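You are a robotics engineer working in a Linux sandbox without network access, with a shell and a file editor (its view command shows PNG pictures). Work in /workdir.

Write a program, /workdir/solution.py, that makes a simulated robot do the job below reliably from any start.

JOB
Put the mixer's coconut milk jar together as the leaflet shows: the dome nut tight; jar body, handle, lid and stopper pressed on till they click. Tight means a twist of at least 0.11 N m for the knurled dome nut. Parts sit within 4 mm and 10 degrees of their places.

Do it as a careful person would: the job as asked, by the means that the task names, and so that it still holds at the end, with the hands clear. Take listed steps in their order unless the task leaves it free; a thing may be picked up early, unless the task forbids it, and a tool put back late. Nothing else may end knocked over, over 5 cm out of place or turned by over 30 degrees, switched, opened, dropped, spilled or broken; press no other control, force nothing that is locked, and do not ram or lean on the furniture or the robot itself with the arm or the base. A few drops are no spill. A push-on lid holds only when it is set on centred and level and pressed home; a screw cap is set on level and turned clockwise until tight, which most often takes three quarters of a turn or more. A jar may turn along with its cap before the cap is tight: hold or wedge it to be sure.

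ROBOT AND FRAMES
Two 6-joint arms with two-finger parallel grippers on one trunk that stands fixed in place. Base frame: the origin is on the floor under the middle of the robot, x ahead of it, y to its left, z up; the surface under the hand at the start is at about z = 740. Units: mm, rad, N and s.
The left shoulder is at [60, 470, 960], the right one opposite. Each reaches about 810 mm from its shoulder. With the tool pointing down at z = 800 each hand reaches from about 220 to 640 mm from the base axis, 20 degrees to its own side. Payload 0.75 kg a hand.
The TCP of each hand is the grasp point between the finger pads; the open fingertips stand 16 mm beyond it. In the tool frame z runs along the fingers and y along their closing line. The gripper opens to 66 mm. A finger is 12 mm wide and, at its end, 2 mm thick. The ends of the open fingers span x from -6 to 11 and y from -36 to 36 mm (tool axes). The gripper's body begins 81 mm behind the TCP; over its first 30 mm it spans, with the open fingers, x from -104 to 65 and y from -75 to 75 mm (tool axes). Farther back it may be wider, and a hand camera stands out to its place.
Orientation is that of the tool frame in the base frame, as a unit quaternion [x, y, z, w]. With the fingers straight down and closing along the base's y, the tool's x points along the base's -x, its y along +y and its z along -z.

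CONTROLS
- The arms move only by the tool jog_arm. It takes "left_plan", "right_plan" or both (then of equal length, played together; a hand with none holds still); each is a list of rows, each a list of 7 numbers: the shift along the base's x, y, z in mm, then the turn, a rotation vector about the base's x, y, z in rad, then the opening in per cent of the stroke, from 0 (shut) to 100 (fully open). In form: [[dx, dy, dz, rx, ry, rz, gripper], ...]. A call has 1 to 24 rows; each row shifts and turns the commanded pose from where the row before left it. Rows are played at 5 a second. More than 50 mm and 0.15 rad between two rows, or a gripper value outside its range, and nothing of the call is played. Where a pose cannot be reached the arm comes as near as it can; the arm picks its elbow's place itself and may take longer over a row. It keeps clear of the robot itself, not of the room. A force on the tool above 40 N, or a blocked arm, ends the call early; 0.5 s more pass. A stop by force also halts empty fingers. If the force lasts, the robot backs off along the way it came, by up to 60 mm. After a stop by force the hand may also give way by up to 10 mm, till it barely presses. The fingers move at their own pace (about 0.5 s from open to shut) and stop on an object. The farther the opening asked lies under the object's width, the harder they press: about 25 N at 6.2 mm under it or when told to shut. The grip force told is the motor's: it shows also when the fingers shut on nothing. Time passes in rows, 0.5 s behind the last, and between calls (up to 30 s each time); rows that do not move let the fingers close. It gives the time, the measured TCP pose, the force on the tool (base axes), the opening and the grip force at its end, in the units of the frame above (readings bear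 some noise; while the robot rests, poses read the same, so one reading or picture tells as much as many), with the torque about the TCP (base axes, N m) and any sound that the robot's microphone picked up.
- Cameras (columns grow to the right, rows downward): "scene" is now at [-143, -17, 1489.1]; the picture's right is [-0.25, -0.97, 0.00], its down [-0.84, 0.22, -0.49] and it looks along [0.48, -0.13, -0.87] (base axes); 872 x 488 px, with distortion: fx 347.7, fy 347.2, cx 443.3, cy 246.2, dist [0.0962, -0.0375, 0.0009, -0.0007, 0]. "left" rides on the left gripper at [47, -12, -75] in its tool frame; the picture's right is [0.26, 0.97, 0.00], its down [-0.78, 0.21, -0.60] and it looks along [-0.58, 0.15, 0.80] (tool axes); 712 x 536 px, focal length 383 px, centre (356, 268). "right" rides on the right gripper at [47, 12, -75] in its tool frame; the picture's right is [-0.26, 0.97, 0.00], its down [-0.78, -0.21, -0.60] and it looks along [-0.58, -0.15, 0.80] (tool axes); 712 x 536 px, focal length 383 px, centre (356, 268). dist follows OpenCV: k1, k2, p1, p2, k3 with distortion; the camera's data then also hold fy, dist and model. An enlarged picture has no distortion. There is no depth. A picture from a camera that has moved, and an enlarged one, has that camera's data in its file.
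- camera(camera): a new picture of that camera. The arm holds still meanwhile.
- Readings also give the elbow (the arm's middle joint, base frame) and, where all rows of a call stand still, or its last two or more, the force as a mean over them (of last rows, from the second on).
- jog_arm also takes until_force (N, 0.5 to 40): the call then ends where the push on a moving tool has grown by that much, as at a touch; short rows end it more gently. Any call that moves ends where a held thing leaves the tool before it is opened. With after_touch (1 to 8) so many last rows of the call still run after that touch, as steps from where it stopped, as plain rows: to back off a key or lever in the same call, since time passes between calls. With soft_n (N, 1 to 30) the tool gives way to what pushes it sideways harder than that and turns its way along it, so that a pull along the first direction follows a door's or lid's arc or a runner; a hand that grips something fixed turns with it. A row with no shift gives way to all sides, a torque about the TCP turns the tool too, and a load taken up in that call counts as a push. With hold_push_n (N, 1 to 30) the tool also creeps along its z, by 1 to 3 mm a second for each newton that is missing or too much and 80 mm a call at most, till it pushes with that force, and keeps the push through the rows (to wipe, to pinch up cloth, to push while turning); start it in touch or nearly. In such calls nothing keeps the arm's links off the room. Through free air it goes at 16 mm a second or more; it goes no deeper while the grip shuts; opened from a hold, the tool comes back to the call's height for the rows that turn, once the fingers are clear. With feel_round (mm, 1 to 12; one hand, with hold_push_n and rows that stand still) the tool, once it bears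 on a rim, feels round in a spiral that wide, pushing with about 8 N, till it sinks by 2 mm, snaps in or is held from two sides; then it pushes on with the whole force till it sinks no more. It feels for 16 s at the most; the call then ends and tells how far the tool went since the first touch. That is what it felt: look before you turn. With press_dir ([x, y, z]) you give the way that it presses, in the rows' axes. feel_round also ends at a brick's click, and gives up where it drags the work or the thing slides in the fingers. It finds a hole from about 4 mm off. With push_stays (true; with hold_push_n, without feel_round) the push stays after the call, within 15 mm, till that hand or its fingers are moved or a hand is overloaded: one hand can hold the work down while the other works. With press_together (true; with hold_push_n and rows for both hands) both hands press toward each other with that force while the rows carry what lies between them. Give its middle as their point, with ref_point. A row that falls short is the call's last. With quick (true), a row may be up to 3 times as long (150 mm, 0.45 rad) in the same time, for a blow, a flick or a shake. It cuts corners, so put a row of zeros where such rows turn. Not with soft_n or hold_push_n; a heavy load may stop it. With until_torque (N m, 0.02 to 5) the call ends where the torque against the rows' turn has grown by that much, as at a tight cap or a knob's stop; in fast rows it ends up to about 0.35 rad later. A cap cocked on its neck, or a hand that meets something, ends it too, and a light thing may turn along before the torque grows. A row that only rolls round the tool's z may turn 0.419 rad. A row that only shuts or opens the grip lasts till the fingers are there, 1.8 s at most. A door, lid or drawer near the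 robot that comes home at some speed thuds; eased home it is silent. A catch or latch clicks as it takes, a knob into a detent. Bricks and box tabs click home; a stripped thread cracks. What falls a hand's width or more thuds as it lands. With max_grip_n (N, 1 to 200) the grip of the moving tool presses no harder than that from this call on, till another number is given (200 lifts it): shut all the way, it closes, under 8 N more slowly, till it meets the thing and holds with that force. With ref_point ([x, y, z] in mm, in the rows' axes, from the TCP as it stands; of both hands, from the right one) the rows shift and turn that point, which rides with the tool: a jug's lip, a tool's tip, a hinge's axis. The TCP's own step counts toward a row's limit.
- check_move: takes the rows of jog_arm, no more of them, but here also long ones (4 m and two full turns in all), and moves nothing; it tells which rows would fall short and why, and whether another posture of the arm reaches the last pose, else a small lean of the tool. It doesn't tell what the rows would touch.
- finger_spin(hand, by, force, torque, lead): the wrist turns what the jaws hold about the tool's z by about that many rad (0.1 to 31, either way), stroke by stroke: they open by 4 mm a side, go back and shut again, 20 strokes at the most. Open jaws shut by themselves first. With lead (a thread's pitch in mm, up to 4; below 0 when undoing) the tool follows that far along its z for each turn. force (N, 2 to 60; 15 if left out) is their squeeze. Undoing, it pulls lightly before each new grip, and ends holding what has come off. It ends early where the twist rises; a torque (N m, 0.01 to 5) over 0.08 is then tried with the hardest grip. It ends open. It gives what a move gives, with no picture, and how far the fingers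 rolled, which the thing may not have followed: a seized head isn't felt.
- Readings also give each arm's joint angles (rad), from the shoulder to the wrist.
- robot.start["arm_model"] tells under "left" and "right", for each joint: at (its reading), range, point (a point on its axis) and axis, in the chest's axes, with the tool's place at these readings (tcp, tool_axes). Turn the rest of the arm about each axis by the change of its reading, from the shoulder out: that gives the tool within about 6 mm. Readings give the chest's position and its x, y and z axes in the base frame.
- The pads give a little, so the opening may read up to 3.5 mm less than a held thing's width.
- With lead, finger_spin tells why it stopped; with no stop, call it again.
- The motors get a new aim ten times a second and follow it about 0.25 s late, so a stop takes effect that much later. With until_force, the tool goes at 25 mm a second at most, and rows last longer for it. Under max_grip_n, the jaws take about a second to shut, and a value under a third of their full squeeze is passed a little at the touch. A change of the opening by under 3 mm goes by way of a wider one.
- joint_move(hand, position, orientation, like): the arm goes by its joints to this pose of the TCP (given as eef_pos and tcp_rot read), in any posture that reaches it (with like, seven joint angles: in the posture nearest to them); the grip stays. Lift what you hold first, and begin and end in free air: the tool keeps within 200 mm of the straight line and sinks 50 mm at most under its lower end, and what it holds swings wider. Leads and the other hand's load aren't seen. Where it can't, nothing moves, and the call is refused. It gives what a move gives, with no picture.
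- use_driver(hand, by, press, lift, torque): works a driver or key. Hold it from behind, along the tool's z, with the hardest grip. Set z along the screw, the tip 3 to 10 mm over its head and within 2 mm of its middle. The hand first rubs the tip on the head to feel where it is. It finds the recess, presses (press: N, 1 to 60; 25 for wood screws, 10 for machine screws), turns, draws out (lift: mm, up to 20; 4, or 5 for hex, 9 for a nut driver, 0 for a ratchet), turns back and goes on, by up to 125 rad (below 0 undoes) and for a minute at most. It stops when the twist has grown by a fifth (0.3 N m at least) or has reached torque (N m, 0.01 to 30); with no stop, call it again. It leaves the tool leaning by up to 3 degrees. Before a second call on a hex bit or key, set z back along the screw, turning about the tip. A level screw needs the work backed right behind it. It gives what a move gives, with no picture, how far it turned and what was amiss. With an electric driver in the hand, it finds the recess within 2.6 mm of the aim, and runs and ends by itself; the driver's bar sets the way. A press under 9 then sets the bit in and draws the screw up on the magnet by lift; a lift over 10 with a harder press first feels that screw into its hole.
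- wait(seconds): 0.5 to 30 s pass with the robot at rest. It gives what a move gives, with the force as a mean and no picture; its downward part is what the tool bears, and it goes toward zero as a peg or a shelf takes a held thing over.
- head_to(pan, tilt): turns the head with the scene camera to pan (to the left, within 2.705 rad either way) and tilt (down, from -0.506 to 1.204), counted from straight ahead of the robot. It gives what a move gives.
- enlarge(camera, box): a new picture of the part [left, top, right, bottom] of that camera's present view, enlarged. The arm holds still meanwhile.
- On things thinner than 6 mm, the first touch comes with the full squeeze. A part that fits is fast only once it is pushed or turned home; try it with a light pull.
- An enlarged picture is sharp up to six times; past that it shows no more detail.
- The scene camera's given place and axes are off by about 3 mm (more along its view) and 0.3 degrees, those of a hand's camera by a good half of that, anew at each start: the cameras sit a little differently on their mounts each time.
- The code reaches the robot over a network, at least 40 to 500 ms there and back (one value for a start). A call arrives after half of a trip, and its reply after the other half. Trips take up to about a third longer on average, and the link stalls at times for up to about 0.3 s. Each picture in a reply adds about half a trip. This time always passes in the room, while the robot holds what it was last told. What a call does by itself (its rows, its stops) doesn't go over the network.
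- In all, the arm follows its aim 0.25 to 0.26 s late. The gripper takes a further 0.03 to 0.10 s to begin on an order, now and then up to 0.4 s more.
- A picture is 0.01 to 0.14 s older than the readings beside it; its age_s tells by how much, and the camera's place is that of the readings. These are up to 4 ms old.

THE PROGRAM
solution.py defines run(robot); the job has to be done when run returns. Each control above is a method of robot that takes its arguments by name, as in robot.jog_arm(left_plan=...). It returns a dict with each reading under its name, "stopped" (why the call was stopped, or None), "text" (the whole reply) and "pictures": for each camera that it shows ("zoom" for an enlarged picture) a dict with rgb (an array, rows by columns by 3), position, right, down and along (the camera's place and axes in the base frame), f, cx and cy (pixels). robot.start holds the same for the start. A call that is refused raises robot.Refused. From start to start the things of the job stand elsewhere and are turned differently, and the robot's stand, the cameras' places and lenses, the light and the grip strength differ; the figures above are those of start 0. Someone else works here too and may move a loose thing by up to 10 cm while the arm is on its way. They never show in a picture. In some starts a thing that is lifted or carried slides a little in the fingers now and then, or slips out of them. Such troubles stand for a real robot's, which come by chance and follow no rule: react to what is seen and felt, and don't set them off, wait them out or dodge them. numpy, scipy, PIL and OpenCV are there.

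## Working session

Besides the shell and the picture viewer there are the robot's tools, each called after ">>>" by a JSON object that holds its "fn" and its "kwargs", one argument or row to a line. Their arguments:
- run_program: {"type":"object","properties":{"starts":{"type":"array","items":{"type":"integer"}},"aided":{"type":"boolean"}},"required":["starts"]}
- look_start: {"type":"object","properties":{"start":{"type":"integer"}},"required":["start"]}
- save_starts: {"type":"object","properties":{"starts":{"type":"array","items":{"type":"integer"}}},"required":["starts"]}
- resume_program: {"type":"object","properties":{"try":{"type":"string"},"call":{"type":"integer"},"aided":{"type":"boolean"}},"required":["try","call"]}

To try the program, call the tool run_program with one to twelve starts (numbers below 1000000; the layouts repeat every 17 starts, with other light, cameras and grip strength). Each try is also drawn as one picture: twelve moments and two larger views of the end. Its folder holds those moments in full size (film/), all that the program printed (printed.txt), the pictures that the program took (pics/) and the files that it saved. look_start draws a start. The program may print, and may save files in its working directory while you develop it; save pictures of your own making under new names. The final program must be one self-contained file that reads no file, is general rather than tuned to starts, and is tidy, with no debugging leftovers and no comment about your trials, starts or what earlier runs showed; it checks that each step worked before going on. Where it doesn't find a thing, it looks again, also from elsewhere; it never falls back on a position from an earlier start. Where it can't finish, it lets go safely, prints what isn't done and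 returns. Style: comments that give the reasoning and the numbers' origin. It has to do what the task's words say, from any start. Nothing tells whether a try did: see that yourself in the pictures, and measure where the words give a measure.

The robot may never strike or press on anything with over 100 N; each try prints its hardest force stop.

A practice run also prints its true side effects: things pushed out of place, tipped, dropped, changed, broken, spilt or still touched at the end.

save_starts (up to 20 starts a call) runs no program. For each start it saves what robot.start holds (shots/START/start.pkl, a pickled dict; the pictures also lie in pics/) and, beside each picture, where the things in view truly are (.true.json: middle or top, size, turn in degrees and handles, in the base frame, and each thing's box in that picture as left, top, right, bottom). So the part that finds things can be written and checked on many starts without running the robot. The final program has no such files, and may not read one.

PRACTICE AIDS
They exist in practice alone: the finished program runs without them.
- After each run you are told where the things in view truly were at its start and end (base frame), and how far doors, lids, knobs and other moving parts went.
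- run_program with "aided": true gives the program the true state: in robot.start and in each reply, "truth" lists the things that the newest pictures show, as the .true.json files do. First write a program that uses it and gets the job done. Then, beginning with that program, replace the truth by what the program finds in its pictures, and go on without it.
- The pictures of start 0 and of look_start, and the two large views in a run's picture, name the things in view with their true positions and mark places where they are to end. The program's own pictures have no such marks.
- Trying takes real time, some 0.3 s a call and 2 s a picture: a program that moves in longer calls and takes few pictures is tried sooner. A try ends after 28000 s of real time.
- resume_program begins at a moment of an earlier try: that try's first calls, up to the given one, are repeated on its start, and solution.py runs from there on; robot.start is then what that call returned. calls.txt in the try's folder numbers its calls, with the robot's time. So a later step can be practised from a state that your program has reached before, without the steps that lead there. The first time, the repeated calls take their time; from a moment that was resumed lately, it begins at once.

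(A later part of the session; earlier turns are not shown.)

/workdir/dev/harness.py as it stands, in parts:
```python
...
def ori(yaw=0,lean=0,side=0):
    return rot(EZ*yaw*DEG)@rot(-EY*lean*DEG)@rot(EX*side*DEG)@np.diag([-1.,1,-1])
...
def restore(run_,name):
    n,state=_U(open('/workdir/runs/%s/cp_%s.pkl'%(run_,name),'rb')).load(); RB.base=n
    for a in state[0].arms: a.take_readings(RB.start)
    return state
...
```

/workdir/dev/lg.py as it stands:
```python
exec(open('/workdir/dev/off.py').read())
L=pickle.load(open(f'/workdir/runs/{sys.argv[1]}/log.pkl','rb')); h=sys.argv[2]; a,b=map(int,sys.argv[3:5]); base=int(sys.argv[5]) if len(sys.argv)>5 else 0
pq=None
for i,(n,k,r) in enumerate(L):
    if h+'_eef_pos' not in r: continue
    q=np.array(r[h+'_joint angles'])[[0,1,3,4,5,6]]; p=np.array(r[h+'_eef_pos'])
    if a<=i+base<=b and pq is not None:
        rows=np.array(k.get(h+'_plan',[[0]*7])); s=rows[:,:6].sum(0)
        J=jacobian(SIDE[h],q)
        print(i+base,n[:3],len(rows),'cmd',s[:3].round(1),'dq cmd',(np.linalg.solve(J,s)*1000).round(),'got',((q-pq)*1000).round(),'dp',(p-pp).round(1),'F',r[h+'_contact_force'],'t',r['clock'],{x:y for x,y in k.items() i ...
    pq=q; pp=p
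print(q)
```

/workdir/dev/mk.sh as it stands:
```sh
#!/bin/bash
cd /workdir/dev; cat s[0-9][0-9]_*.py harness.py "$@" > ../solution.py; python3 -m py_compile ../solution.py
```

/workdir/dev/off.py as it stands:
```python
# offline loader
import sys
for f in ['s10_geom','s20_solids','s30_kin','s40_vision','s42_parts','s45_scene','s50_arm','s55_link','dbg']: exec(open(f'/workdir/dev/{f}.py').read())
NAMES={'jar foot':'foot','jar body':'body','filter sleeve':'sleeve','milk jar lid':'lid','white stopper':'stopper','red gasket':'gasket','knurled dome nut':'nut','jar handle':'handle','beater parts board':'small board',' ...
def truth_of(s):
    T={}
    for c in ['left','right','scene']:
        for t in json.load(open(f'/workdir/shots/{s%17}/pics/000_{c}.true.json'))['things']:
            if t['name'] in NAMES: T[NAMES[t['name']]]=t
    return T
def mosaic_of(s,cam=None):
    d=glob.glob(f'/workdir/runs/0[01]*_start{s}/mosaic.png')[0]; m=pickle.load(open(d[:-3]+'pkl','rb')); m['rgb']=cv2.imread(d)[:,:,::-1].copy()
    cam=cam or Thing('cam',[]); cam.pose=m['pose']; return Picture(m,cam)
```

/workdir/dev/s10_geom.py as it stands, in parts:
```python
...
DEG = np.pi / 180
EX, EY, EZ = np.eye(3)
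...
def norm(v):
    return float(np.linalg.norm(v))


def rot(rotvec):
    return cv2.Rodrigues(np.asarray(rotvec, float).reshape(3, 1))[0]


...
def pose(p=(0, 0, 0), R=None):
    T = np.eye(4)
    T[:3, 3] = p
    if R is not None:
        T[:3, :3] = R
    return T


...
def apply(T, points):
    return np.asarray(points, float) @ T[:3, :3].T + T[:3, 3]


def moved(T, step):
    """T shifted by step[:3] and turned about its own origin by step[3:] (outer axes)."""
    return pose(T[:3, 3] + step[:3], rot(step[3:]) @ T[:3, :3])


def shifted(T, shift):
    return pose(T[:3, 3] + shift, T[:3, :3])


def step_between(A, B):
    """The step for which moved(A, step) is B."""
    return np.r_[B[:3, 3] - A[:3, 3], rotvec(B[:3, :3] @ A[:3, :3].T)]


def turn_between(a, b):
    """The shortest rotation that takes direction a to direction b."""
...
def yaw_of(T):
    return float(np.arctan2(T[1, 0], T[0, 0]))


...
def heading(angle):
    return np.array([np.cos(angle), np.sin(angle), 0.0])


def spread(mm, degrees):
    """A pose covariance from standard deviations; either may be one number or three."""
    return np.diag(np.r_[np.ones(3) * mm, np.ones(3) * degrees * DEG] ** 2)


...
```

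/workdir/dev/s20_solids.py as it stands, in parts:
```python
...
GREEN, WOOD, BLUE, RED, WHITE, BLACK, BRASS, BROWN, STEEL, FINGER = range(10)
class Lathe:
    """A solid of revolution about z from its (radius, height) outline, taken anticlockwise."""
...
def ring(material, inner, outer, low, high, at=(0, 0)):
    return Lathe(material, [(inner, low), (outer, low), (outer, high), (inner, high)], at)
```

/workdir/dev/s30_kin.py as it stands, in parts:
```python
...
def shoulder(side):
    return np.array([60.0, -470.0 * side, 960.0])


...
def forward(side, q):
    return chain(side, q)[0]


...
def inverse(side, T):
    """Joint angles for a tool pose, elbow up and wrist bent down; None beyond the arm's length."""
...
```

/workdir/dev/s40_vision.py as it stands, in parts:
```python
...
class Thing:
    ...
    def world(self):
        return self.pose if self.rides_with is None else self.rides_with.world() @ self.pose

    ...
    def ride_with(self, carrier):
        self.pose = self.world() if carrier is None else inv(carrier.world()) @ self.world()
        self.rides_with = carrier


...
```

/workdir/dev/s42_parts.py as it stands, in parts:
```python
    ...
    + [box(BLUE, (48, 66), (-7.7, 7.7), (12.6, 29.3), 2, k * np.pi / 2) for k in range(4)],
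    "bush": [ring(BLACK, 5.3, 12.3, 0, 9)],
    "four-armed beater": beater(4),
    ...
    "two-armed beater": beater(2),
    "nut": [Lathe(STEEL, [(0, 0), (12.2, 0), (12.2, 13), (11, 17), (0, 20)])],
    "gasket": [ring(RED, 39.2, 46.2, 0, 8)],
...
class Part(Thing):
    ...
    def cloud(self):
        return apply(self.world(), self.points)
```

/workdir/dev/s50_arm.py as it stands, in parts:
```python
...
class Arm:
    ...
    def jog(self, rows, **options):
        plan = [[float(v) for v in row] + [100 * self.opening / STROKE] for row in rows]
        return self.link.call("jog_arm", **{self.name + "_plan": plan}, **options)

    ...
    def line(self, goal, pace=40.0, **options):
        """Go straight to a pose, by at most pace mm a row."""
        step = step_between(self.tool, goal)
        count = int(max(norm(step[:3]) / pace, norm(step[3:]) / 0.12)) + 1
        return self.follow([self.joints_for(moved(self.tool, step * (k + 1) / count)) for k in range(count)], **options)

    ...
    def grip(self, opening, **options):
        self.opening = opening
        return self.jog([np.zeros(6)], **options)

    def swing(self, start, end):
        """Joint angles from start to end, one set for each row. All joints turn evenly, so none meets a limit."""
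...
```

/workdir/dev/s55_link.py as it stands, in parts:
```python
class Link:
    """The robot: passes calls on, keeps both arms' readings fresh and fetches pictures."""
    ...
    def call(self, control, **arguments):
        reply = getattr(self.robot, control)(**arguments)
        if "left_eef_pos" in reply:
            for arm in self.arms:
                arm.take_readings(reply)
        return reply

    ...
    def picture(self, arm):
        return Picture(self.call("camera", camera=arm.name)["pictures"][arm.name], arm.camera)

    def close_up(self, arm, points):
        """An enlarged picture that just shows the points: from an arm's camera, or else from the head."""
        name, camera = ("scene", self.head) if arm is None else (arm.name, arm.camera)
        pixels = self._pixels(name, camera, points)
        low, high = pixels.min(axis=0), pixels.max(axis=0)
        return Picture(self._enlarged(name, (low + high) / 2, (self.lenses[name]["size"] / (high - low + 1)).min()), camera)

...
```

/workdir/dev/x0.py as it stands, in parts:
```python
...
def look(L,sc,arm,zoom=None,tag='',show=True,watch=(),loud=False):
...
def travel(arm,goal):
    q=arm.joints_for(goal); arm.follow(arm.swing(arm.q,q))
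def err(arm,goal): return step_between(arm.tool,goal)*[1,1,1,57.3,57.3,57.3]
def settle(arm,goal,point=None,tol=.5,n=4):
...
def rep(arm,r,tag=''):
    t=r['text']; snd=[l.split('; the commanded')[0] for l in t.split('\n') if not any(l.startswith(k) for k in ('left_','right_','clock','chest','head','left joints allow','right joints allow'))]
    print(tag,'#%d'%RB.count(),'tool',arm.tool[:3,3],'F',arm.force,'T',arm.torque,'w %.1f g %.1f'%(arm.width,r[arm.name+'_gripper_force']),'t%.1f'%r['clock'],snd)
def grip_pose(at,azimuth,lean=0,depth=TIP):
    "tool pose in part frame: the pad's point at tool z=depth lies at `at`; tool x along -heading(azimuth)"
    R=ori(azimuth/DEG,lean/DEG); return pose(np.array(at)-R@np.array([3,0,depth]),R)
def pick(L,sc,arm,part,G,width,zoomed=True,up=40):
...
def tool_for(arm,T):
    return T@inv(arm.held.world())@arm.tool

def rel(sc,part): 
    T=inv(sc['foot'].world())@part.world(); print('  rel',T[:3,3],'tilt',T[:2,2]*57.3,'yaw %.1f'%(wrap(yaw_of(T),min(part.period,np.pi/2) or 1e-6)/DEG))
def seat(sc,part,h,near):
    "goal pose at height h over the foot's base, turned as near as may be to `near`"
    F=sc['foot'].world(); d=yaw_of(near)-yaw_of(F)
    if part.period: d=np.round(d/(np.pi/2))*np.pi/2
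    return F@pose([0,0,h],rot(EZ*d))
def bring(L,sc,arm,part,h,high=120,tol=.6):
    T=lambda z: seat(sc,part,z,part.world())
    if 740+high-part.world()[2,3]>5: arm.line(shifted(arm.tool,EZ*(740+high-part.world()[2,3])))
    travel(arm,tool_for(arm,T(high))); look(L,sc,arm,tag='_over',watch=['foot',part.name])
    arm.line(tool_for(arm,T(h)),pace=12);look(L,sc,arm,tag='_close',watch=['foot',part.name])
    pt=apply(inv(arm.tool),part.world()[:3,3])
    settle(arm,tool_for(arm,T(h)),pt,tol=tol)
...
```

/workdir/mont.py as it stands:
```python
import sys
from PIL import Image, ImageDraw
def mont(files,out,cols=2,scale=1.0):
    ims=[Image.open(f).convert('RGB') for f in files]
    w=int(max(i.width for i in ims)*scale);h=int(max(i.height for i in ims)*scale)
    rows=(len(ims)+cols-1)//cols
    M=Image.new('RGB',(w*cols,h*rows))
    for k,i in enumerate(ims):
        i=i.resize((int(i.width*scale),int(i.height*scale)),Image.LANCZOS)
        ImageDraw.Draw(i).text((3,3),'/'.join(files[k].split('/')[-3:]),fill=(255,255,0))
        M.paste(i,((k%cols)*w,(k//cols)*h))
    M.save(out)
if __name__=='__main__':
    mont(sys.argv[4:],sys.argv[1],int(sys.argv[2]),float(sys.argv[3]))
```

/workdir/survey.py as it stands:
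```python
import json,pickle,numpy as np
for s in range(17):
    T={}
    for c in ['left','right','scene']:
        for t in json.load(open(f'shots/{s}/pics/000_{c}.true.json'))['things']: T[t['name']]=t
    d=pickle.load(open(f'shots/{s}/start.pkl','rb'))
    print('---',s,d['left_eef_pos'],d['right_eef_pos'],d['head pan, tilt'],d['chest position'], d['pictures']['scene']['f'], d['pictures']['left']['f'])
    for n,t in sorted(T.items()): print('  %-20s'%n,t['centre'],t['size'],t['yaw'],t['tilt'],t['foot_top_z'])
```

```bash
cd /workdir/dev; python3 ../survey.py | grep -E "^---|nut" | cut -c1-90 | grep -A1 -E "^--- (2|7) "; cat > e10.py <<'E'
def main(rb):
    L=Link(rb); arm=L.arms[0]
    t=[t for c in('scene','right','left') for t in json.load(open('/workdir/shots/7/pics/000_%s.true.json'%c))['things'] if 'nut' in t['name']][0]; c=np.array(t['centre'])
    box=c+np.array([(x,y,z) for x in(-20,20) for y in(-20,20) for z in(-10,10)])
    for k,(yaw,lean,h) in enumerate([(0,0,50),(0,-30,40),(0,25,40)]):
        R=ori(yaw,lean); T=pose(c+[0,0,h],R); cam=T@arm.mount
        # put the nut on the camera's axis
        d=(cam[2,3]-c[2])/-cam[2,2]; T=shifted(T,(c-(cam[:3,3]+cam[:3,2]*d))*[1,1,0]); 
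        T=pose(c+[0,0,h],R) if k==0 else T
        travel(arm,T); p=L.picture(arm); z=L.close_up(arm,box); cv2.imwrite('n%d.png'%k,np.hstack([p.rgb,z.rgb])[:,:,::-1]); pickle.dump((z.f,z.centre,z.camera.pose),open('n%d.pkl'%k,'wb')); print(z.f,norm(arm.camera.pose[:3,3]-c))
E
./mk.sh x0.py e10.py
```

```text
Traceback (most recent call last):
  File "/workdir/dev/../survey.py", line 5, in <module>
    for t in json.load(open(f'shots/{s}/pics/000_{c}.true.json'))['things']: T[t['name']]=t
                       ~~~~^^^^^^^^^^^^^^^^^^^^^^^^^^^^^^^^^^^^^
FileNotFoundError: [Errno 2] No such file or directory: 'shots/0/pics/000_left.true.json'
```

>>> {"fn": "run_program", "kwargs": {
  "starts": [24]
}}

```text
start 24: the program ran to its end; ended at 8 s after 9 calls; force stops 0; side effects: none; picture: runs/017_start24/film.png
truly, at the start (base frame, mm): jar foot middle [469.0, -154.0, 779.0], turned -78.0 degrees; black seal bush middle [288.0, -290.0, 763.0], turned -90.0 degrees; four-armed beater middle [288.0, -420.0, 763.0], turned -90.0 degrees; brass spacer middle [353.0, -290.0, 763.0], turned -90.0 degrees; two-armed beater middle [368.0, -420.0, 763.0], turned -90.0 degrees; red gasket middle [492.0, -373.0, 756.0], turned -175.0 degrees; filter sleeve middle [529.0, 289.0, 795.0], turned 100.0 degrees; knurled dome nut middle [573.0, -474.0, 750.0], turned 150.0 degrees; jar body middle [463.0, 40.0, 804.0], turned -111.0 degrees; jar handle middle [351.0, 28.0, 763.0], turned -174.0 degrees; milk jar lid middle [385.0, 242.0, 767.0], turned -76.0 degrees; white stopper middle [570.0, -263.0, 756.0], turned 157.0 degrees; jar parts board middle [380.0, 128.0, 788.0], turned -88.0 degrees; beater parts board middle [388.0, -365.0, 753.0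], turned -90.0 degrees; jar leaflet middle [701.0, -112.0, 873.0], turned -92.0 degrees
truly, at the end (base frame, mm): jar foot middle [469.0, -154.0, 779.0], turned -78.0 degrees; black seal bush middle [288.0, -290.0, 763.0], turned -90.0 degrees; four-armed beater middle [288.0, -420.0, 763.0], turned -90.0 degrees; brass spacer middle [353.0, -290.0, 763.0], turned -90.0 degrees; two-armed beater middle [368.0, -420.0, 763.0], turned -90.0 degrees; red gasket middle [467.0, -329.0, 756.0], turned -175.0 degrees; filter sleeve middle [529.0, 289.0, 795.0], turned 100.0 degrees; knurled dome nut middle [573.0, -474.0, 750.0], turned 150.0 degrees; jar body middle [463.0, 40.0, 804.0], turned -111.0 degrees; jar handle middle [351.0, 28.0, 763.0], turned -174.0 degrees; milk jar lid middle [385.0, 242.0, 767.0], turned -76.0 degrees; white stopper middle [570.0, -263.0, 756.0], turned 157.0 degrees; beater parts board middle [388.0, -365.0, 753.0], turned -90.0 degrees; jar parts board middle [380.0, 128.0, 788.0], turned -88.0 degrees; jar leaflet middle [701.0, -112.0, 873.0], turned -92.0 degrees
1238.1 130.23305145111667
1289.6 124.33444808576706
2144.7 180.17771552312342
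```

```bash
cd /workdir/runs/017_start24; python3 ../../mont.py /workdir/pics/m2.png 1 0.75 n0.png n1.png n2.png
```

```text
(no output)
```

View /workdir/pics/m2.png

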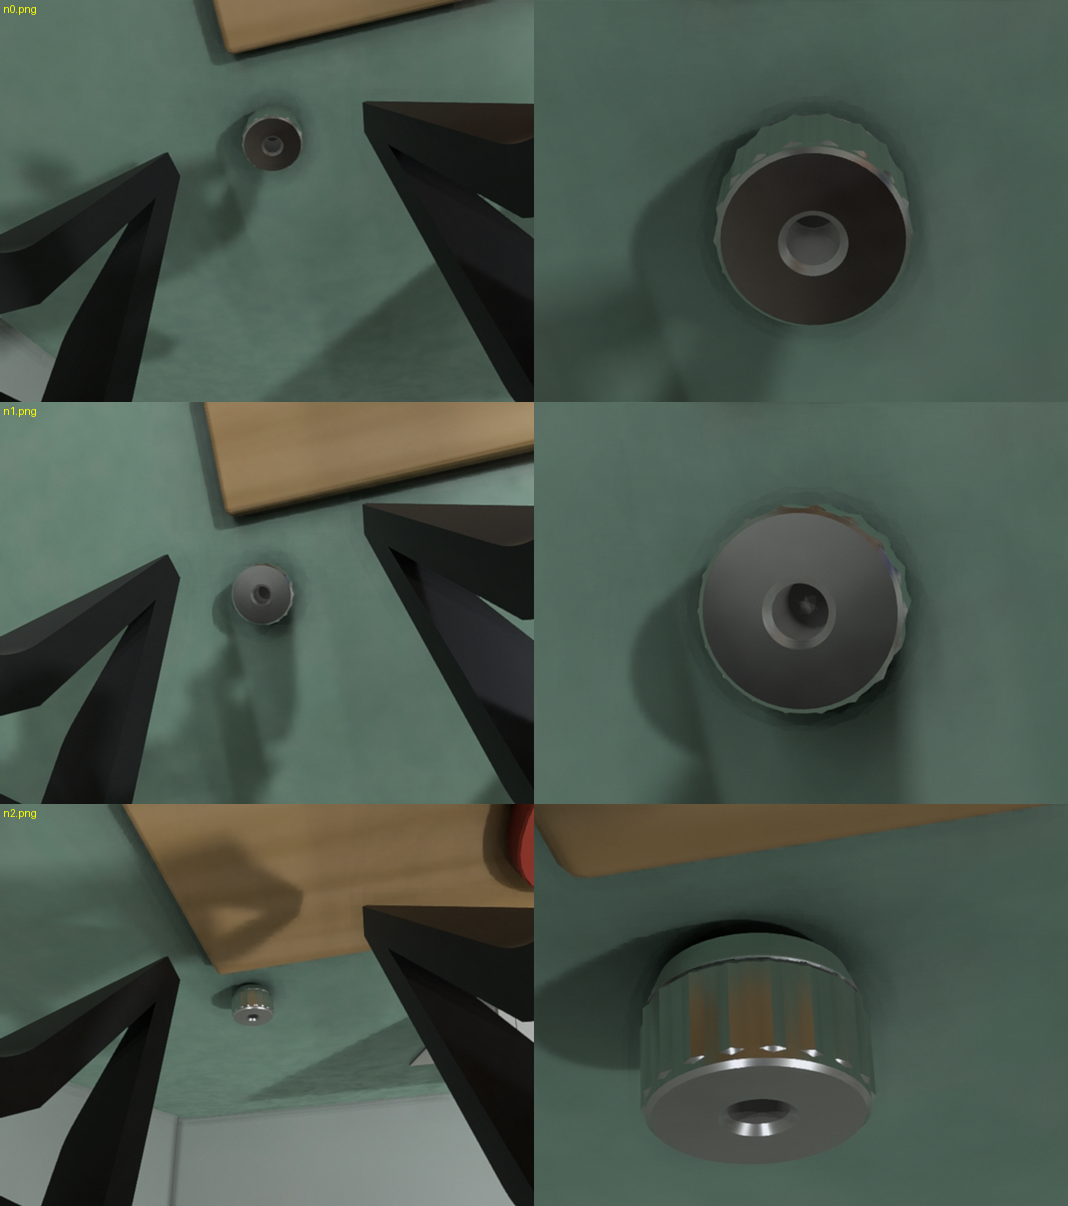

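```bash
cd /workdir/dev; python3 - <<'E'
s=open('s42_parts.py').read()
s=s.replace('[Lathe(STEEL, [(0, 0), (12.2, 0), (12.2, 13), (11, 17), (0, 20)])]','''[Lathe(STEEL, [(0, 12), (3.5, 12), (3.5, 0), (11.6, 0), (12.3, 1.5), (12.3, 14), (11, 18), (6, 19.6), (0, 20)])]''')
s=s.replace('"bush": [ring(BLACK, 5.3, 12.3, 0, 9)]','"bush": [Lathe(BLACK, [(6.3, 0), (12, 0), (12.5, 0.5), (12.5, 8.5), (12, 9), (6.3, 9), (5.8, 8.5), (5.8, 0.5)])]')
open('s42_parts.py','w').write(s)
s=open('x0.py').read()
s=s.replace("def grip_pose(at,azimuth,lean=0,depth=TIP):","def grip_pose(at,azimuth,lean=0,depth=TIP,x=3):").replace("R@np.array([3,0,depth])","R@np.array([x,0,depth])")
s+='''
def truth(*names):
    t=RB.last.get('truth'); t=t['things'] if isinstance(t,dict) else t
    if t: print('  TRUE',' | '.join('%s %s y%s t%s'%(x['name'][-8:],x['centre'],x['yaw'],x['tilt']) for x in t if any(n in x['name'] for n in names) and 'board' not in x['name']))
'''
open('x0.py','w').write(s)
E
cat > e9.py <<'E'
def main(rb):
    L,sc=restore('014_start17','two'); arm=L.arms[0]; foot=sc['foot']; part=sc['nut']
    arm.line(shifted(arm.tool,EZ*40)); look(L,sc,arm,loud=True,watch=['foot'])
    pick(L,sc,arm,part,grip_pose([0,0,1],150*DEG-yaw_of(part.pose),x=1),24.4); truth('nut'); bring(L,sc,arm,part,88)
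    print(rb.last.keys())
    for h in (82,76,72,68):
        rep(arm,arm.line(tool_for(arm,seat(sc,part,h,part.world())),pace=3),'down'); look(L,sc,arm,tag='_d',watch=['foot',part.name]); rel(sc,part); truth('nut','foot')
    look(L,sc,arm,part.cloud(),tag='_in',watch=['foot',part.name])
    for k in range(3):
        r=L.call('finger_spin',hand='right',by=3.0,force=15,torque=0.15,lead=1.0); rep(arm,r,'spin'); L.picture(arm); truth('nut','foot')
    look(L,sc,arm,part.cloud(),tag='_end',watch=['foot',part.name]); print(arm.q)
E
./mk.sh x0.py e9.py
```

```text
(no output)
```

>>> {"fn": "resume_program", "kwargs": {
  "try": "014_start17",
  "call": 143,
  "aided": true
}}

```text
start 17: the program ran to its end; ended at 326 s after 40 calls; force stops 0; side effects: mj beater high is still touched; mj nut is still touched; picture: runs/018_start17/film.png
truly, at the start (base frame, mm): jar foot middle [456.0, -72.0, 779.0], turned -103.0 degrees; black seal bush middle [328.0, -251.0, 763.0], turned -86.0 degrees; four-armed beater middle [337.0, -380.0, 763.0], turned -86.0 degrees; brass spacer middle [393.0, -246.0, 763.0], turned -86.0 degrees; two-armed beater middle [417.0, -375.0, 763.0], turned -86.0 degrees; red gasket middle [503.0, -368.0, 756.0], turned -108.0 degrees; filter sleeve middle [534.0, 298.0, 801.0], turned 103.0 degrees; knurled dome nut middle [282.0, -247.0, 762.0], turned -24.0 degrees; jar body middle [520.0, 152.0, 804.0], turned -97.0 degrees; jar handle middle [355.0, -30.0, 755.0], turned -164.0 degrees; milk jar lid middle [392.0, 292.0, 767.0], turned -97.0 degrees; white stopper middle [473.0, -250.0, 768.0], turned -171.0 degrees; beater parts board middle [433.0, -319.0, 753.0], turned -86.0 degrees; jar parts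 board middle [458.0, 216.0, 788.0], turned -97.0 degrees
truly, at the end (base frame, mm): jar foot middle [450.0, -80.0, 779.0], turned -85.0 degrees; black seal bush middle [449.0, -80.0, 778.0], turned -70.0 degrees; four-armed beater middle [450.0, -80.0, 787.0], turned -84.0 degrees; brass spacer middle [450.0, -80.0, 795.0], turned -69.0 degrees; two-armed beater middle [450.0, -80.0, 803.0], turned -94.0 degrees; red gasket middle [502.0, -367.0, 756.0], turned -107.0 degrees; filter sleeve middle [534.0, 298.0, 801.0], turned 103.0 degrees; knurled dome nut middle [450.0, -80.0, 822.0], turned 61.0 degrees; jar body middle [520.0, 152.0, 804.0], turned -97.0 degrees; jar handle middle [355.0, -30.0, 755.0], turned -164.0 degrees; milk jar lid middle [392.0, 292.0, 767.0], turned -97.0 degrees; white stopper middle [472.0, -250.0, 768.0], turned -171.0 degrees; beater parts board middle [432.0, -318.0, 753.0], turned -85.0 degrees; jar parts board middle [458.0, 216.0, 788.0], turned -97.0 degrees; jar leaflet middle [782.0, -4.0, 873.0], turned -101.0 degrees
'left_grip_width', 'left_gripper_force', 'left_joint angles', 'left_elbow', 'right_eef_pos', 'right_tcp_rot', 'right_contact_force', 'right_wrist_torque', 'right_grip_width', 'right_gripper_force', 'right_joint angles', 'right_elbow', "right joints allow a turn about the tool's z of", 'chest position', 'chest axes', 'head pan, tilt', 'truth', 'pictures'])
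down #166 tool [450.52 -61.26 842.55] F [-6.9 -7.8 -0.3] T [-0.04  0.07  0.06] w 24.0 g 29.1 t237.7 []
  rel [-0.45 -1.38 83.71] tilt [-1.5  -0.76] yaw -0.0
  TRUE jar foot [457.0, -67.0, 779.0] y-102.0 t0 | dome nut [460.0, -70.0, 837.0] y-24.0 t1
down #168 tool [448.86 -59.84 834.15] F [ -9.1 -10.8   0.2] T [ 0.1  -0.03 -0.01] w 24.0 g 29.5 t240.1 []
  rel [ 0.32  0.11 75.3 ] tilt [-0.06 -0.25] yaw 0.0
  TRUE jar foot [457.0, -67.0, 779.0] y-102.0 t0 | dome nut [458.0, -69.0, 828.0] y-24.0 t3
down #170 tool [447.24 -58.22 828.73] F [-2.7 -2.1  1.2] T [ 0.35 -0.17  0.05] w 24.1 g 29.3 t242.1 []
  rel [ 1.74  1.56 70.2 ] tilt [-0.45 -0.23] yaw 0.0
  TRUE jar foot [456.0, -68.0, 779.0] y-102.0 t0 | dome nut [457.0, -67.0, 823.0] y-24.0 t1
down #172 tool [447.85 -59.16 828.89] F [-3.5 -4.6  1.4] T [ 0.37 -0.08  0.08] w 24.1 g 28.7 t244.2 []
  rel [ 1.68  1.3  70.57] tilt [-0.34 -0.3 ] yaw 0.0
  TRUE jar foot [457.0, -69.0, 779.0] y-101.0 t0 | dome nut [457.0, -68.0, 823.0] y-24.0 t1
look 12 _in dtool [-0.02 -0.06 -0.1   0.03 -0.04 -0.  ] foot 0.75/175 [-0.05 -0.02  0.   -0.    0.    0.15] nut 0.51/202 [-0.24 -0.08 -1.1   0.21 -0.63 -0.3 ]
spin #176 tool [447.96 -74.24 823.81] F [ 5.8  5.6 -0.4] T [-0.03  0.    0.06] w 37.5 g 0.1 t255.5 ['fingers rolled: 3.002', 'strokes: 2']
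  TRUE jar foot [450.0, -78.0, 779.0] y-112.0 t0 | dome nut [450.0, -78.0, 822.0] y180.0 t0
spin #178 tool [443.88 -74.94 818.94] F [ 0.8 -0.1  0.4] T [ 0.07 -0.03  0.09] w 22.7 g 12.4 t282.0 ['fingers rolled: 1.152', 'strokes: 4', 'stopped: the arm has no room for the strokes']
  TRUE jar foot [448.0, -81.0, 779.0] y-114.0 t0 | dome nut [448.0, -81.0, 822.0] y118.0 t0
spin #180 tool [443.53 -76.33 816.39] F [-4.6 -4.5  0.8] T [-0.01 -0.11  0.11] w 21.7 g 29.4 t324.1 ['fingers rolled: 1.326', 'strokes: 4', 'stopped: the arm has no room for the strokes']
  TRUE jar foot [450.0, -80.0, 779.0] y-85.0 t0 | dome nut [450.0, -80.0, 822.0] y61.0 t0
look 13 _end dtool [ 0.23  0.11  0.75 -0.14 -0.   -0.01] foot 0.13/192 [-0.49 -0.38 -0.    0.    0.    0.98] nut 0.20/114 [-0.22  0.08  0.15 -0.04  0.13  0.09]
[ 0.8   0.9   0.95 -0.07  1.35  3.06]
```

```bash
cd /workdir/dev; cat >> x0.py <<'E'
def roll(arm,a,step=.4,**k):
    z=forward(arm.side,arm.q+arm.lead)[:3,2]; rows=int(abs(a)/step)+1
    return arm.jog([np.r_[0,0,0,z*a/rows]]*rows,**k)
E
cat > e9.py <<'E'
def main(rb):
    L,sc=restore('014_start17','two'); arm=L.arms[0]; foot=sc['foot']; part=sc['nut']
    arm.line(shifted(arm.tool,EZ*40)); look(L,sc,arm,loud=True,watch=['foot'])
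    pick(L,sc,arm,part,grip_pose([0,0,2],150*DEG-yaw_of(part.pose),x=0.5),24.4); truth('nut'); bring(L,sc,arm,part,88)
    for h in (82,76,72,69):
        rep(arm,arm.line(tool_for(arm,seat(sc,part,h,part.world())),pace=3),'down'); look(L,sc,arm,tag='_d',watch=['foot',part.name]); rel(sc,part); truth('nut','foot')
    for k in range(8):
        q=arm.q[5]; r=roll(arm,2.8-arm.q[5],until_torque=.2); rep(arm,r,'roll %.2f'%(arm.q[5]-q)); L.picture(arm); truth('nut','foot')
        if r['stopped']: break
        arm.opening=38; arm.grip(38); roll(arm,-2.8-arm.q[5])
        if arm.held: part.pose=seat(sc,part,72,part.world()); part.rides_with=None; part.ride_with(foot); arm.held=None; part.spread=spread((.3,.3,1),.5)
        look(L,sc,arm,tag='_o',watch=['foot',part.name]); 
        R=turn_between(arm.tool[:3,2],-EZ)@arm.tool[:3,:3]; goal=pose(apply(part.world(),[0,0,3.5])-R@[0.5,0,TIP],R); e=err(arm,goal); print('  regrip',e,'nut',part.pose[:3,3],'yaw',yaw_of(foot.pose)/DEG)
        if abs(e[2])>2.5: arm.line(goal)
        settle(arm,goal,tol=1.2,n=2); arm.grip(0)
    look(L,sc,arm,part.cloud(),tag='_end',watch=['foot',part.name]); print(arm.q)
E
./mk.sh x0.py e9.py
```

```text
(no output)
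```

>>> {"fn": "resume_program", "kwargs": {
  "try": "014_start17",
  "call": 143,
  "aided": true
}}

```text
start 17: the program ran to its end; ended at 362 s after 105 calls; force stops 0; side effects: mj nut is still touched; picture: runs/019_start17/film.png
truly, at the start (base frame, mm): jar foot middle [456.0, -72.0, 779.0], turned -103.0 degrees; black seal bush middle [328.0, -251.0, 763.0], turned -86.0 degrees; four-armed beater middle [337.0, -380.0, 763.0], turned -86.0 degrees; brass spacer middle [393.0, -246.0, 763.0], turned -86.0 degrees; two-armed beater middle [417.0, -375.0, 763.0], turned -86.0 degrees; red gasket middle [503.0, -368.0, 756.0], turned -108.0 degrees; filter sleeve middle [534.0, 298.0, 801.0], turned 103.0 degrees; knurled dome nut middle [282.0, -247.0, 762.0], turned -24.0 degrees; jar body middle [520.0, 152.0, 804.0], turned -97.0 degrees; jar handle middle [355.0, -30.0, 755.0], turned -164.0 degrees; milk jar lid middle [392.0, 292.0, 767.0], turned -97.0 degrees; white stopper middle [473.0, -250.0, 768.0], turned -171.0 degrees; beater parts board middle [433.0, -319.0, 753.0], turned -86.0 degrees; jar parts board middle [458.0, 216.0, 788.0], turned -97.0 degrees
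truly, at the end (base frame, mm): jar foot middle [461.0, -70.0, 779.0], turned -40.0 degrees; black seal bush middle [461.0, -71.0, 778.0], turned -24.0 degrees; four-armed beater middle [461.0, -71.0, 787.0], turned -39.0 degrees; brass spacer middle [460.0, -70.0, 795.0], turned -7.0 degrees; two-armed beater middle [461.0, -70.0, 803.0], turned -34.0 degrees; red gasket middle [502.0, -367.0, 756.0], turned -107.0 degrees; filter sleeve middle [534.0, 298.0, 801.0], turned 103.0 degrees; knurled dome nut middle [461.0, -70.0, 817.0], turned 29.0 degrees; jar body middle [520.0, 152.0, 804.0], turned -97.0 degrees; jar handle middle [355.0, -30.0, 755.0], turned -164.0 degrees; milk jar lid middle [392.0, 292.0, 767.0], turned -97.0 degrees; white stopper middle [472.0, -250.0, 768.0], turned -171.0 degrees; beater parts board middle [432.0, -318.0, 753.0], turned -85.0 degrees; jar parts board middle [458.0, 216.0, 788.0], turned -97.0 degrees; jar leaflet middle [782.0, -4.0, 873.0], turned -101.0 degrees
  -4.4] T [0.1  0.01 0.07] w 23.6 g 28.4 t265.6 []
  TRUE jar foot [461.0, -69.0, 780.0] y-2.0 t1 | dome nut [462.0, -69.0, 823.0] y117.0 t1
  regrip [-3.81 -0.4  -4.92  0.31 -0.02 -0.  ] nut [ 0.09 -0.02 71.34] yaw 76.95236169777567
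  settle 1 [ 0.35 -0.1   1.46] [ 0.14 -0.41 -0.06]
roll 5.56 #194 tool [458.84 -61.27 828.99] F [8.9 9.6 4.1] T [0.01 0.07 0.04] w 24.0 g 28.9 t278.8 []
  TRUE jar foot [463.0, -68.0, 779.0] y-7.0 t0 | dome nut [463.0, -68.0, 821.0] y159.0 t0
  regrip [-1.12  4.07 11.9   1.44 -1.58  0.  ] nut [ 0.2  -0.06 70.49] yaw 74.89483897838898
  settle 1 [-1.09  0.76  2.62] [ 0.39  0.56 -0.17]
roll 5.54 #203 tool [461.34 -62.74 825.58] F [7.9 7.4 4.1] T [-0.08  0.12  0.07] w 24.3 g 29.1 t293.8 []
  TRUE jar foot [465.0, -70.0, 779.0] y-3.0 t0 | dome nut [465.0, -70.0, 820.0] y-159.0 t0
  regrip [-1.79  3.15 14.95  2.32 -1.56  0.  ] nut [ 0.18 -0.06 70.43] yaw 74.73529653653694
  settle 1 [0.65 1.07 0.83] [-0.    0.35  0.03]
roll 5.55 #212 tool [461.03 -63.74 827.6 ] F [7.  6.7 6.2] T [-0.1   0.14  0.06] w 24.0 g 29.5 t307.9 []
  TRUE jar foot [466.0, -70.0, 779.0] y-5.0 t0 | dome nut [466.0, -70.0, 819.0] y-119.0 t0
  regrip [ 2.85  3.43 15.85  1.96 -0.71 -0.  ] nut [ 0.22 -0.15 69.38] yaw 74.84414471580878
  settle 1 [0.82 1.2  0.15] [0.33 0.   0.03]
roll 5.55 #221 tool [459.31 -65.53 827.13] F [7.2 8.4 3.7] T [-0.07  0.11  0.07] w 23.8 g 29.1 t321.9 []
  TRUE jar foot [464.0, -71.0, 779.0] y-12.0 t0 | dome nut [464.0, -71.0, 818.0] y-84.0 t0
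  regrip [-1.99  6.17 10.59  2.43 -1.73 -0.  ] nut [ 0.22 -0.14 69.43] yaw 73.73189882672258
  settle 1 [ 0.42 -0.68  0.46] [-0.13  0.1   0.01]
roll 5.55 #229 tool [462.4  -63.03 827.55] F [3.3 4.  2.5] T [ 0.06 -0.22  0.07] w 19.4 g 29.6 t335.2 []
  TRUE jar foot [462.0, -79.0, 779.0] y-14.0 t0 | dome nut [462.0, -79.0, 818.0] y-33.0 t0
  regrip [ 0.68  4.25 16.44  2.44 -1.34 -0.  ] nut [ 0.18 -0.15 69.39] yaw 72.56987978190514
  settle 1 [2.75 2.93 4.5 ] [ 0.51 -0.33 -0.07]
roll 5.54 #238 tool [457.16 -62.73 823.06] F [9.2 9.3 3. ] T [0.05 0.04 0.17] w 24.3 g 28.8 t349.4 []
  TRUE jar foot [462.0, -69.0, 779.0] y-53.0 t0 | dome nut [462.0, -69.0, 817.0] y16.0 t0
  regrip [-0.56  4.43 14.97  1.71 -1.88 -0.  ] nut [ 0.17 -0.16 69.04] yaw 72.15515011627885
  settle 1 [1.89 2.91 4.79] [ 0.11 -0.53  0.23]
look 20 _end dtool [ 0.2  -0.07  0.28  0.09  0.01  0.03] foot 0.69/193 [-0.62 -0.66 -0.   -0.   -0.    0.34] nut 0.42/202 [ 0.04  0.03 -1.14 -0.02  0.08  0.  ]
[ 0.79  0.93  0.87 -0.02  1.36 -2.75]
```

```bash
cd /workdir/runs/019_start17; head -36 printed.txt | cut -c1-200
```

```text
look 1  dtool [-0.23 -0.53  0.31  0.08 -0.02 -0.1 ] foot 0.81/163 [ 1.99  2.15  0.   -0.    0.   -0.17]
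  settle 2 [ 0.78 -0.48  2.78] [-0.6   0.02 -0.04]
  at [-0.15  1.53 -1.26  0.15  0.15  0.15]
  settle 2 [-0.14 -0.42 -1.29] [-0.25  0.18 -0.4 ]
shut #156 tool [ 274.81 -242.25  771.8 ] F [-0.7 -1.5  0. ] T [ 0.   -0.01 -0.06] w 23.7 g 28.8 t226.2 []
lift #157 tool [ 274.81 -241.1   811.81] F [-0.7  0.1 -4.6] T [ 0.06 -0.06 -0.01] w 23.7 g 29.0 t227.6 []
look 5 _held dtool [-0.08 -0.01  0.04  0.    0.03 -0.03] nut 0.10/159 [ 0.3  -0.78 -0.2  -0.79 -0.37 -0.27]
  in hand [ 1.31  1.07  1.4   0.38 -0.55  0.64]
  TRUE dome nut [281.0, -245.0, 803.0] y-23.0 t0
  settle 3 [ 0.52 -0.31  3.17] [ 0.63 -0.8  -0.03]
down #169 tool [449.96 -59.94 843.13] F [10.9 10.9 -1.8] T [-0.01  0.1   0.06] w 23.7 g 29.0 t240.9 []
  rel [ 0.14 -0.22 82.43] tilt [0.13 0.62] yaw -0.0
  TRUE jar foot [457.0, -67.0, 779.0] y-102.0 t0 | dome nut [458.0, -68.0, 834.0] y-24.0 t2
down #171 tool [448.65 -60.93 836.05] F [-4.9 -5.   2.4] T [-0.07  0.03 -0.05] w 23.7 g 29.0 t243.3 []
  rel [-0.97  0.65 75.26] tilt [0.63 0.03] yaw 0.0
  TRUE jar foot [457.0, -67.0, 779.0] y-102.0 t0 | dome nut [457.0, -69.0, 827.0] y-23.0 t1
down #173 tool [449.74 -59.64 833.67] F [2.3 2.4 1. ] T [-0.09  0.04 -0.11] w 23.7 g 29.3 t245.6 []
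  rel [ 1.1   0.26 72.99] tilt [-0.13 -0.04] yaw -0.0
  TRUE jar foot [457.0, -67.0, 779.0] y-102.0 t0 | dome nut [458.0, -67.0, 825.0] y-24.0 t1
down #175 tool [450.67 -59.49 831.08] F [6.  8.1 7.3] T [-0.2   0.21 -0.02] w 23.7 g 29.3 t247.7 []
  rel [ 1.01  0.34 70.8 ] tilt [-0.44  0.28] yaw 0.0
  TRUE jar foot [459.0, -67.0, 779.0] y-102.0 t0 | dome nut [459.0, -67.0, 823.0] y-23.0 t0
roll 4.62 #177 tool [453.35 -64.4  830.21] F [-7.2 -7.7  3.4] T [ 0.03 -0.05  0.1 ] w 23.7 g 29.1 t251.8 []
  TRUE jar foot [460.0, -67.0, 779.0] y-107.0 t0 | dome nut [460.0, -67.0, 822.0] y74.0 t0
  regrip [ 1.81  4.09 10.79  0.89  1.01  0.  ] nut [ 0.07 -0.01 71.62] yaw 74.88231707705346
  settle 1 [-1.41 -0.08 -1.  ] [0.49 0.34 0.15]
roll 5.56 #186 tool [457.23 -60.73 833.73] F [ 6.7  7.  -4.4] T [0.1  0.01 0.07] w 23.6 g 28.4 t265.6 []
  TRUE jar foot [461.0, -69.0, 780.0] y-2.0 t1 | dome nut [462.0, -69.0, 823.0] y117.0 t1
  regrip [-3.81 -0.4  -4.92  0.31 -0.02 -0.  ] nut [ 0.09 -0.02 71.34] yaw 76.95236169777567
  settle 1 [ 0.35 -0.1   1.46] [ 0.14 -0.41 -0.06]
roll 5.56 #194 tool [458.84 -61.27 828.99] F [8.9 9.6 4.1] T [0.01 0.07 0.04] w 24.0 g 28.9 t278.8 []
  TRUE jar foot [463.0, -68.0, 779.0] y-7.0 t0 | dome nut [463.0, -68.0, 821.0] y159.0 t0
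  regrip [-1.12  4.07 11.9   1.44 -1.58  0.  ] nut [ 0.2  -0.06 70.49] yaw 74.89483897838898
  settle 1 [-1.09  0.76  2.62] [ 0.39  0.56 -0.17]
roll 5.54 #203 tool [461.34 -62.74 825.58] F [7.9 7.4 4.1] T [-0.08  0.12  0.07] w 24.3 g 29.1 t293.8 []
  TRUE jar foot [465.0, -70.0, 779.0] y-3.0 t0 | dome nut [465.0, -70.0, 820.0] y-159.0 t0
```

```bash
cd /workdir/dev; python3 lg.py 019_start17 right 175 222 143 | cut -c1-210
```

```text
175 jog 2 cmd [-0.2 -2.1 -7.3] dq cmd [ -1.   8.  10.  -5. -10.  -0.] got [ -2.  -1.  12.  -3. -19.  -1.] dp [ 1.   0.1 -2.5] F [6.0, 8.1, 7.3] t 247.7 {}
177 jog 12 cmd [0. 0. 0.] dq cmd [ -23.    2.   -6.   68.    5. 4601.] got [  -8.   -2.    5.   -2.    2. 4625.] dp [ 2.5 -5.2 -0.9] F [-7.2, -7.7, 3.4] t 251.8 {'until_torque': 0.2}
179 jog 1 cmd [0. 0. 0.] dq cmd [ 0. -0. -0.  0.  0. -0.] got [ 0.  3.  0.  3. -4.  9.] dp [-0.1  0.4 -2.3] F [0.2, -0.4, 3.0] t 253.4 {}
180 jog 14 cmd [0. 0. 0.] dq cmd [   45.   -55.   111.  -132.  -109. -5513.] got [    1.    20.   -12.   -12.     9. -5572.] dp [ 0.2 -1.5 -6.6] F [7.3, 5.9, -0.1] t 257.0 {}
182 jog 1 cmd [ 1.1  4.1 -1.7] dq cmd [ -6.  40. -72.  27.  50. -12.] got [  0.  19. -49.  26.  42. -22.] dp [-2.2  4.7  2.6] F [-9.1, -9.5, 0.4] t 258.8 {}
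183 jog 1 cmd [ 7.1  1.5 24.9] dq cmd [ -5. -40.  -7.  -5.   5.  19.] got [ -1.  -4. -16.   0.  11.  14.] dp [3.  1.2 7.6] F [0.2, 0.1, -2.8] t 259.8 {}
184 jog 1 cmd [ 0.9 -1.9  0.1] dq cmd [  0.   0.   0. -10.   3.   1.] got [ -2.   0.  -5. -12.   5.   3.] dp [ 2.3 -1.8  1.5] F [-0.6, 0.6, -2.7] t 260.8 {}
185 jog 1 cmd [0. 0. 0.] dq cmd [ 0. -0. -0.  0.  0. -0.] got [ 0. -2.  0.  0. -2.  0.] dp [0.3 0.4 0.4] F [5.3, 5.2, -0.1] t 262.0 {}
186 jog 14 cmd [0. 0. 0.] dq cmd [ -51. -138.  265.  148. -251. 5508.] got [  -7.    9.  -19.   21.   16. 5561.] dp [0.3 0.1 0.2] F [6.7, 7.0, -4.4] t 265.6 {'until_torque': 0.2}
188 jog 1 cmd [0. 0. 0.] dq cmd [ 0. -0. -0.  0.  0. -0.] got [ 0. -5.  3.  2. -6.  9.] dp [1.  1.1 3.2] F [11.4, 11.7, -2.3] t 267.3 {}
189 jog 14 cmd [0. 0. 0.] dq cmd [   54.   -91.   179.  -158.  -166. -5502.] got [   -2.     9.   -19.   -16.    16. -5573.] dp [ 2.8 -2.7 -0.1] F [10.8, 10.9, -1.1] t 271.0 {}
191 jog 1 cmd [-9.4  0.6 -9.4] dq cmd [ 10. -11.  55.   7. -34.   2.] got [ 12. -21.  72.   5. -47.   1.] dp [-9.8  0.6 -9.1] F [10.4, 9.9, -1.1] t 273.0 {}
192 jog 1 cmd [ 9.3 -4.8 -8.2] dq cmd [-16.  36. -42.  -4.  14.   1.] got [-10.  12. -33.   2.  21.  -1.] dp [ 5.7 -0.8  2.7] F [-9.0, -9.2, -0.1] t 274.1 {}
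193 jog 1 cmd [0. 0. 0.] dq cmd [ 0. -0. -0.  0.  0. -0.] got [ 2.  5. -9. -3.  5.  0.] dp [ 0.5 -0.2  0. ] F [-9.1, -9.2, 0.3] t 275.2 {}
194 jog 14 cmd [0. 0. 0.] dq cmd [   3. -176.  340.  -10. -316. 5591.] got [ -11.   19.  -35.   26.   23. 5562.] dp [ 1.4  1.3 -1.5] F [8.9, 9.6, 4.1] t 278.8 {'until_torque': 0.2}
196 jog 1 cmd [0. 0. 0.] dq cmd [ 0. -0. -0.  0.  0. -0.] got [ 2.  0.  3. -2. -9.  7.] dp [0.6 0.7 0. ] F [5.7, 5.9, 0.2] t 280.9 {}
197 jog 14 cmd [0. 0. 0.] dq cmd [   36.  -139.   270.  -106.  -249. -5524.] got [    0.    21.    -7.   -23.    14. -5552.] dp [  0.3  -5.5 -10.5] F [11.0, 10.2, -1.6] t 284.5 {}
199 jog 1 cmd [-3.8  7.8 24.4] dq cmd [ 15. -67.  46.  -3. -33.   7.] got [ 14. -66.  46.   2. -29.  -7.] dp [-3.2  7.8 25.1] F [10.8, 11.6, -2.2] t 286.8 {}
200 jog 1 cmd [  3.8  -8.4 -28.3] dq cmd [-14.  55. -11.  -4.  -7.  14.] got [-4. 23.  3. -7. -9. 14.] dp [  0.3  -3.6 -13.8] F [-3.9, -5.1, 0.9] t 287.8 {}
201 jog 1 cmd [1.8 0.  0. ] dq cmd [ 0.  0.  0. -6. -6.  6.] got [-1.  3. -1. -9. -9.  2.] dp [ 2.8 -0.7 -2. ] F [-4.8, -3.7, 1.9] t 288.9 {}
202 jog 1 cmd [0. 0. 0.] dq cmd [ 0. -0. -0.  0.  0. -0.] got [ 0.  2. -2.  4.  4.  0.] dp [-0.6  0.6 -0.3] F [-9.1, -8.6, -0.1] t 290.1 {}
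203 jog 14 cmd [0. 0. 0.] dq cmd [  13. -246.  477.  -37. -444. 5576.] got [ -16.   26.  -44.   37.   31. 5538.] dp [ 2.3 -0.8 -2.1] F [7.9, 7.4, 4.1] t 293.8 {'until_torque': 0.2}
205 jog 1 cmd [0. 0. 0.] dq cmd [ 0. -0. -0.  0.  0. -0.] got [ 0. -2.  4. -2. -4.  3.] dp [ 0.5 -0.1 -0.1] F [2.7, 2.9, 0.6] t 295.5 {}
206 jog 14 cmd [0. 0. 0.] dq cmd [   17.  -242.   470.   -51.  -426. -5543.] got [    7.    34.   -34.   -37.    30. -5552.] dp [ 0.2 -3.8 -9.5] F [11.2, 10.7, -2.7] t 299.1 {}
208 jog 1 cmd [-1.8  9.4 31.6] dq cmd [ 10. -85.  57.  12. -50.   1.] got [  5. -95.  77.  12. -64.  -8.] dp [ 0.9  7.5 31.5] F [11.2, 10.7, -1.1] t 301.0 {}
209 jog 1 cmd [ -2.1 -10.7 -33.5] dq cmd [-9. 61. -3. -5.  9.  9.] got [ 0. 20. 18. -3.  0.  1.] dp [ -4.4  -4.8 -15.6] F [0.4, 1.5, 1.2] t 302.1 {}
210 jog 1 cmd [ 1.9  0.9 -0. ] dq cmd [  0.   0.   0.  -4. -10.  11.] got [  0.   0.   5.  -4. -11.  11.] dp [ 1.  -0.4 -1.9] F [0.0, -1.1, 2.3] t 303.1 {}
211 jog 1 cmd [0. 0. 0.] dq cmd [ 0. -0. -0.  0.  0. -0.] got [ 0.  0. -2.  0.  2.  0.] dp [ 0.   0.1 -0.2] F [-5.2, -4.6, 3.4] t 304.3 {}
212 jog 14 cmd [0. 0. 0.] dq cmd [   3. -177.  343.   -9. -321. 5572.] got [ -10.   33.  -56.   27.   43. 5554.] dp [ 1.6  0.4 -2.1] F [7.0, 6.7, 6.2] t 307.9 {'until_torque': 0.2}
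214 jog 1 cmd [0. 0. 0.] dq cmd [ 0. -0. -0.  0.  0. -0.] got [  0.  -2.  18.  -2. -15.  10.] dp [-0.9 -1.  -4.2] F [5.8, 5.4, 0.1] t 309.6 {}
215 jog 14 cmd [0. 0. 0.] dq cmd [    4.  -197.   381.   -14.  -357. -5579.] got [   12.    28.   -19.   -32.    15. -5573.] dp [-1.5 -1.1 -9.5] F [8.2, 8.7, -3.3] t 313.4 {}
217 jog 1 cmd [ 5.6  6.7 32.5] dq cmd [ -5. -53.  -8.  18.  -2. -16.] got [ -2. -40. -16.  20.  11. -21.] dp [ 2.9  7.3 27.2] F [0.0, -0.8, -3.3] t 315.2 {}
218 jog 1 cmd [ -2.4  -7.  -28.5] dq cmd [ -3.  38.  22.  -8. -19.  23.] got [ -2.  -2.  24.  -7. -30.  18.] dp [ 1.5 -1.9 -6.9] F [1.6, 2.0, 2.1] t 316.1 {}
219 jog 1 cmd [-1.9 -2.3  0.1] dq cmd [ -0.  -0.  -0.  -1.  15. -12.] got [-1.  7.  6. -2. 11. -2.] dp [-2.4 -3.1 -4.7] F [1.1, 0.9, 2.2] t 317.2 {}
220 jog 1 cmd [0. 0. 0.] dq cmd [ 0. -0. -0.  0.  0. -0.] got [1. 0. 0. 2. 3. 0.] dp [-0.7 -0.2 -0.1] F [0.0, 1.8, 1.9] t 318.4 {}
221 jog 14 cmd [0. 0. 0.] dq cmd [   2. -198.  382.   -7. -354. 5583.] got [ -12.   17.  -28.   29.   32. 5550.] dp [-0.6 -1.8 -2.3] F [7.2, 8.4, 3.7] t 321.9 {'until_torque': 0.2}
[ 0.79  0.93  0.87 -0.02  1.36 -2.75]
```

```bash
cd /workdir/dev; cat > e11.py <<'E'
def main(rb):
    L=Link(rb); rng=np.random.default_rng(1); out=[]
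    for arm in L.arms:
        h=arm.name; s=arm.side
        C=pose([250,-490*s-30,1060],ori(0))
        r=L.call('joint_move',hand=h,position=list(C[:3,3]),orientation=list(Rotation.from_matrix(C[:3,:3]).as_quat()))
        qc=inverse(s,C); print(h,'jm',r['clock'],(qc-arm.q)*1000)
        for a in (2.8,-5.6,2.8):
            n=int(abs(a)/.4)+1; arm.jog([np.r_[0,0,0,0,0,-a/n]]*n); C=moved(C,np.r_[0,0,0,0,0,-a]); print(' roll',(inverse(s,C)-arm.q)*1000)
        for k in range(14):
            while True:
                rr=rng.uniform(250,600); az=rng.uniform(-5,45)*DEG*s; z=rng.uniform(930,1050)
                T=pose(shoulder(s)*[1,1,0]+heading(az)*rr+EZ*z,rot(EZ*az)@ori(0,rng.uniform(-20,40),rng.uniform(-30,30))@rot(EZ*rng.uniform(-2,2)))
                q=inverse(s,T)
                if q is not None and .4<q[4]<2.1 and q[2]>.6 and T[0,3]<540 and abs(q[5])<2.8: break
            for goal in (q,q+rng.choice([-1,1],6)*.05,q):
                qc=inverse(s,C); rows=[]
                for g in arm.swing(qc,goal):
                    T=forward(s,g); rows.append(step_between(C,T)); C=T
                for i in range(0,len(rows),24): r=arm.jog(rows[i:i+24])
                if r['stopped'] or 'reach' in r['text']: print('!!',r['text'][-200:])
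                out.append((s,goal,arm.q,goal-qc))
        rows=[]
        for g in arm.swing(inverse(s,C),inverse(s,pose([250,-490*s-30,1060],ori(0)))):
            T=forward(s,g); rows.append(step_between(C,T)); C=T
        for i in range(0,len(rows),24): r=arm.jog(rows[i:i+24])
    pickle.dump(out,open('sag.pkl','wb'))
E
./mk.sh x0.py e11.py
```

```text
(no output)
```

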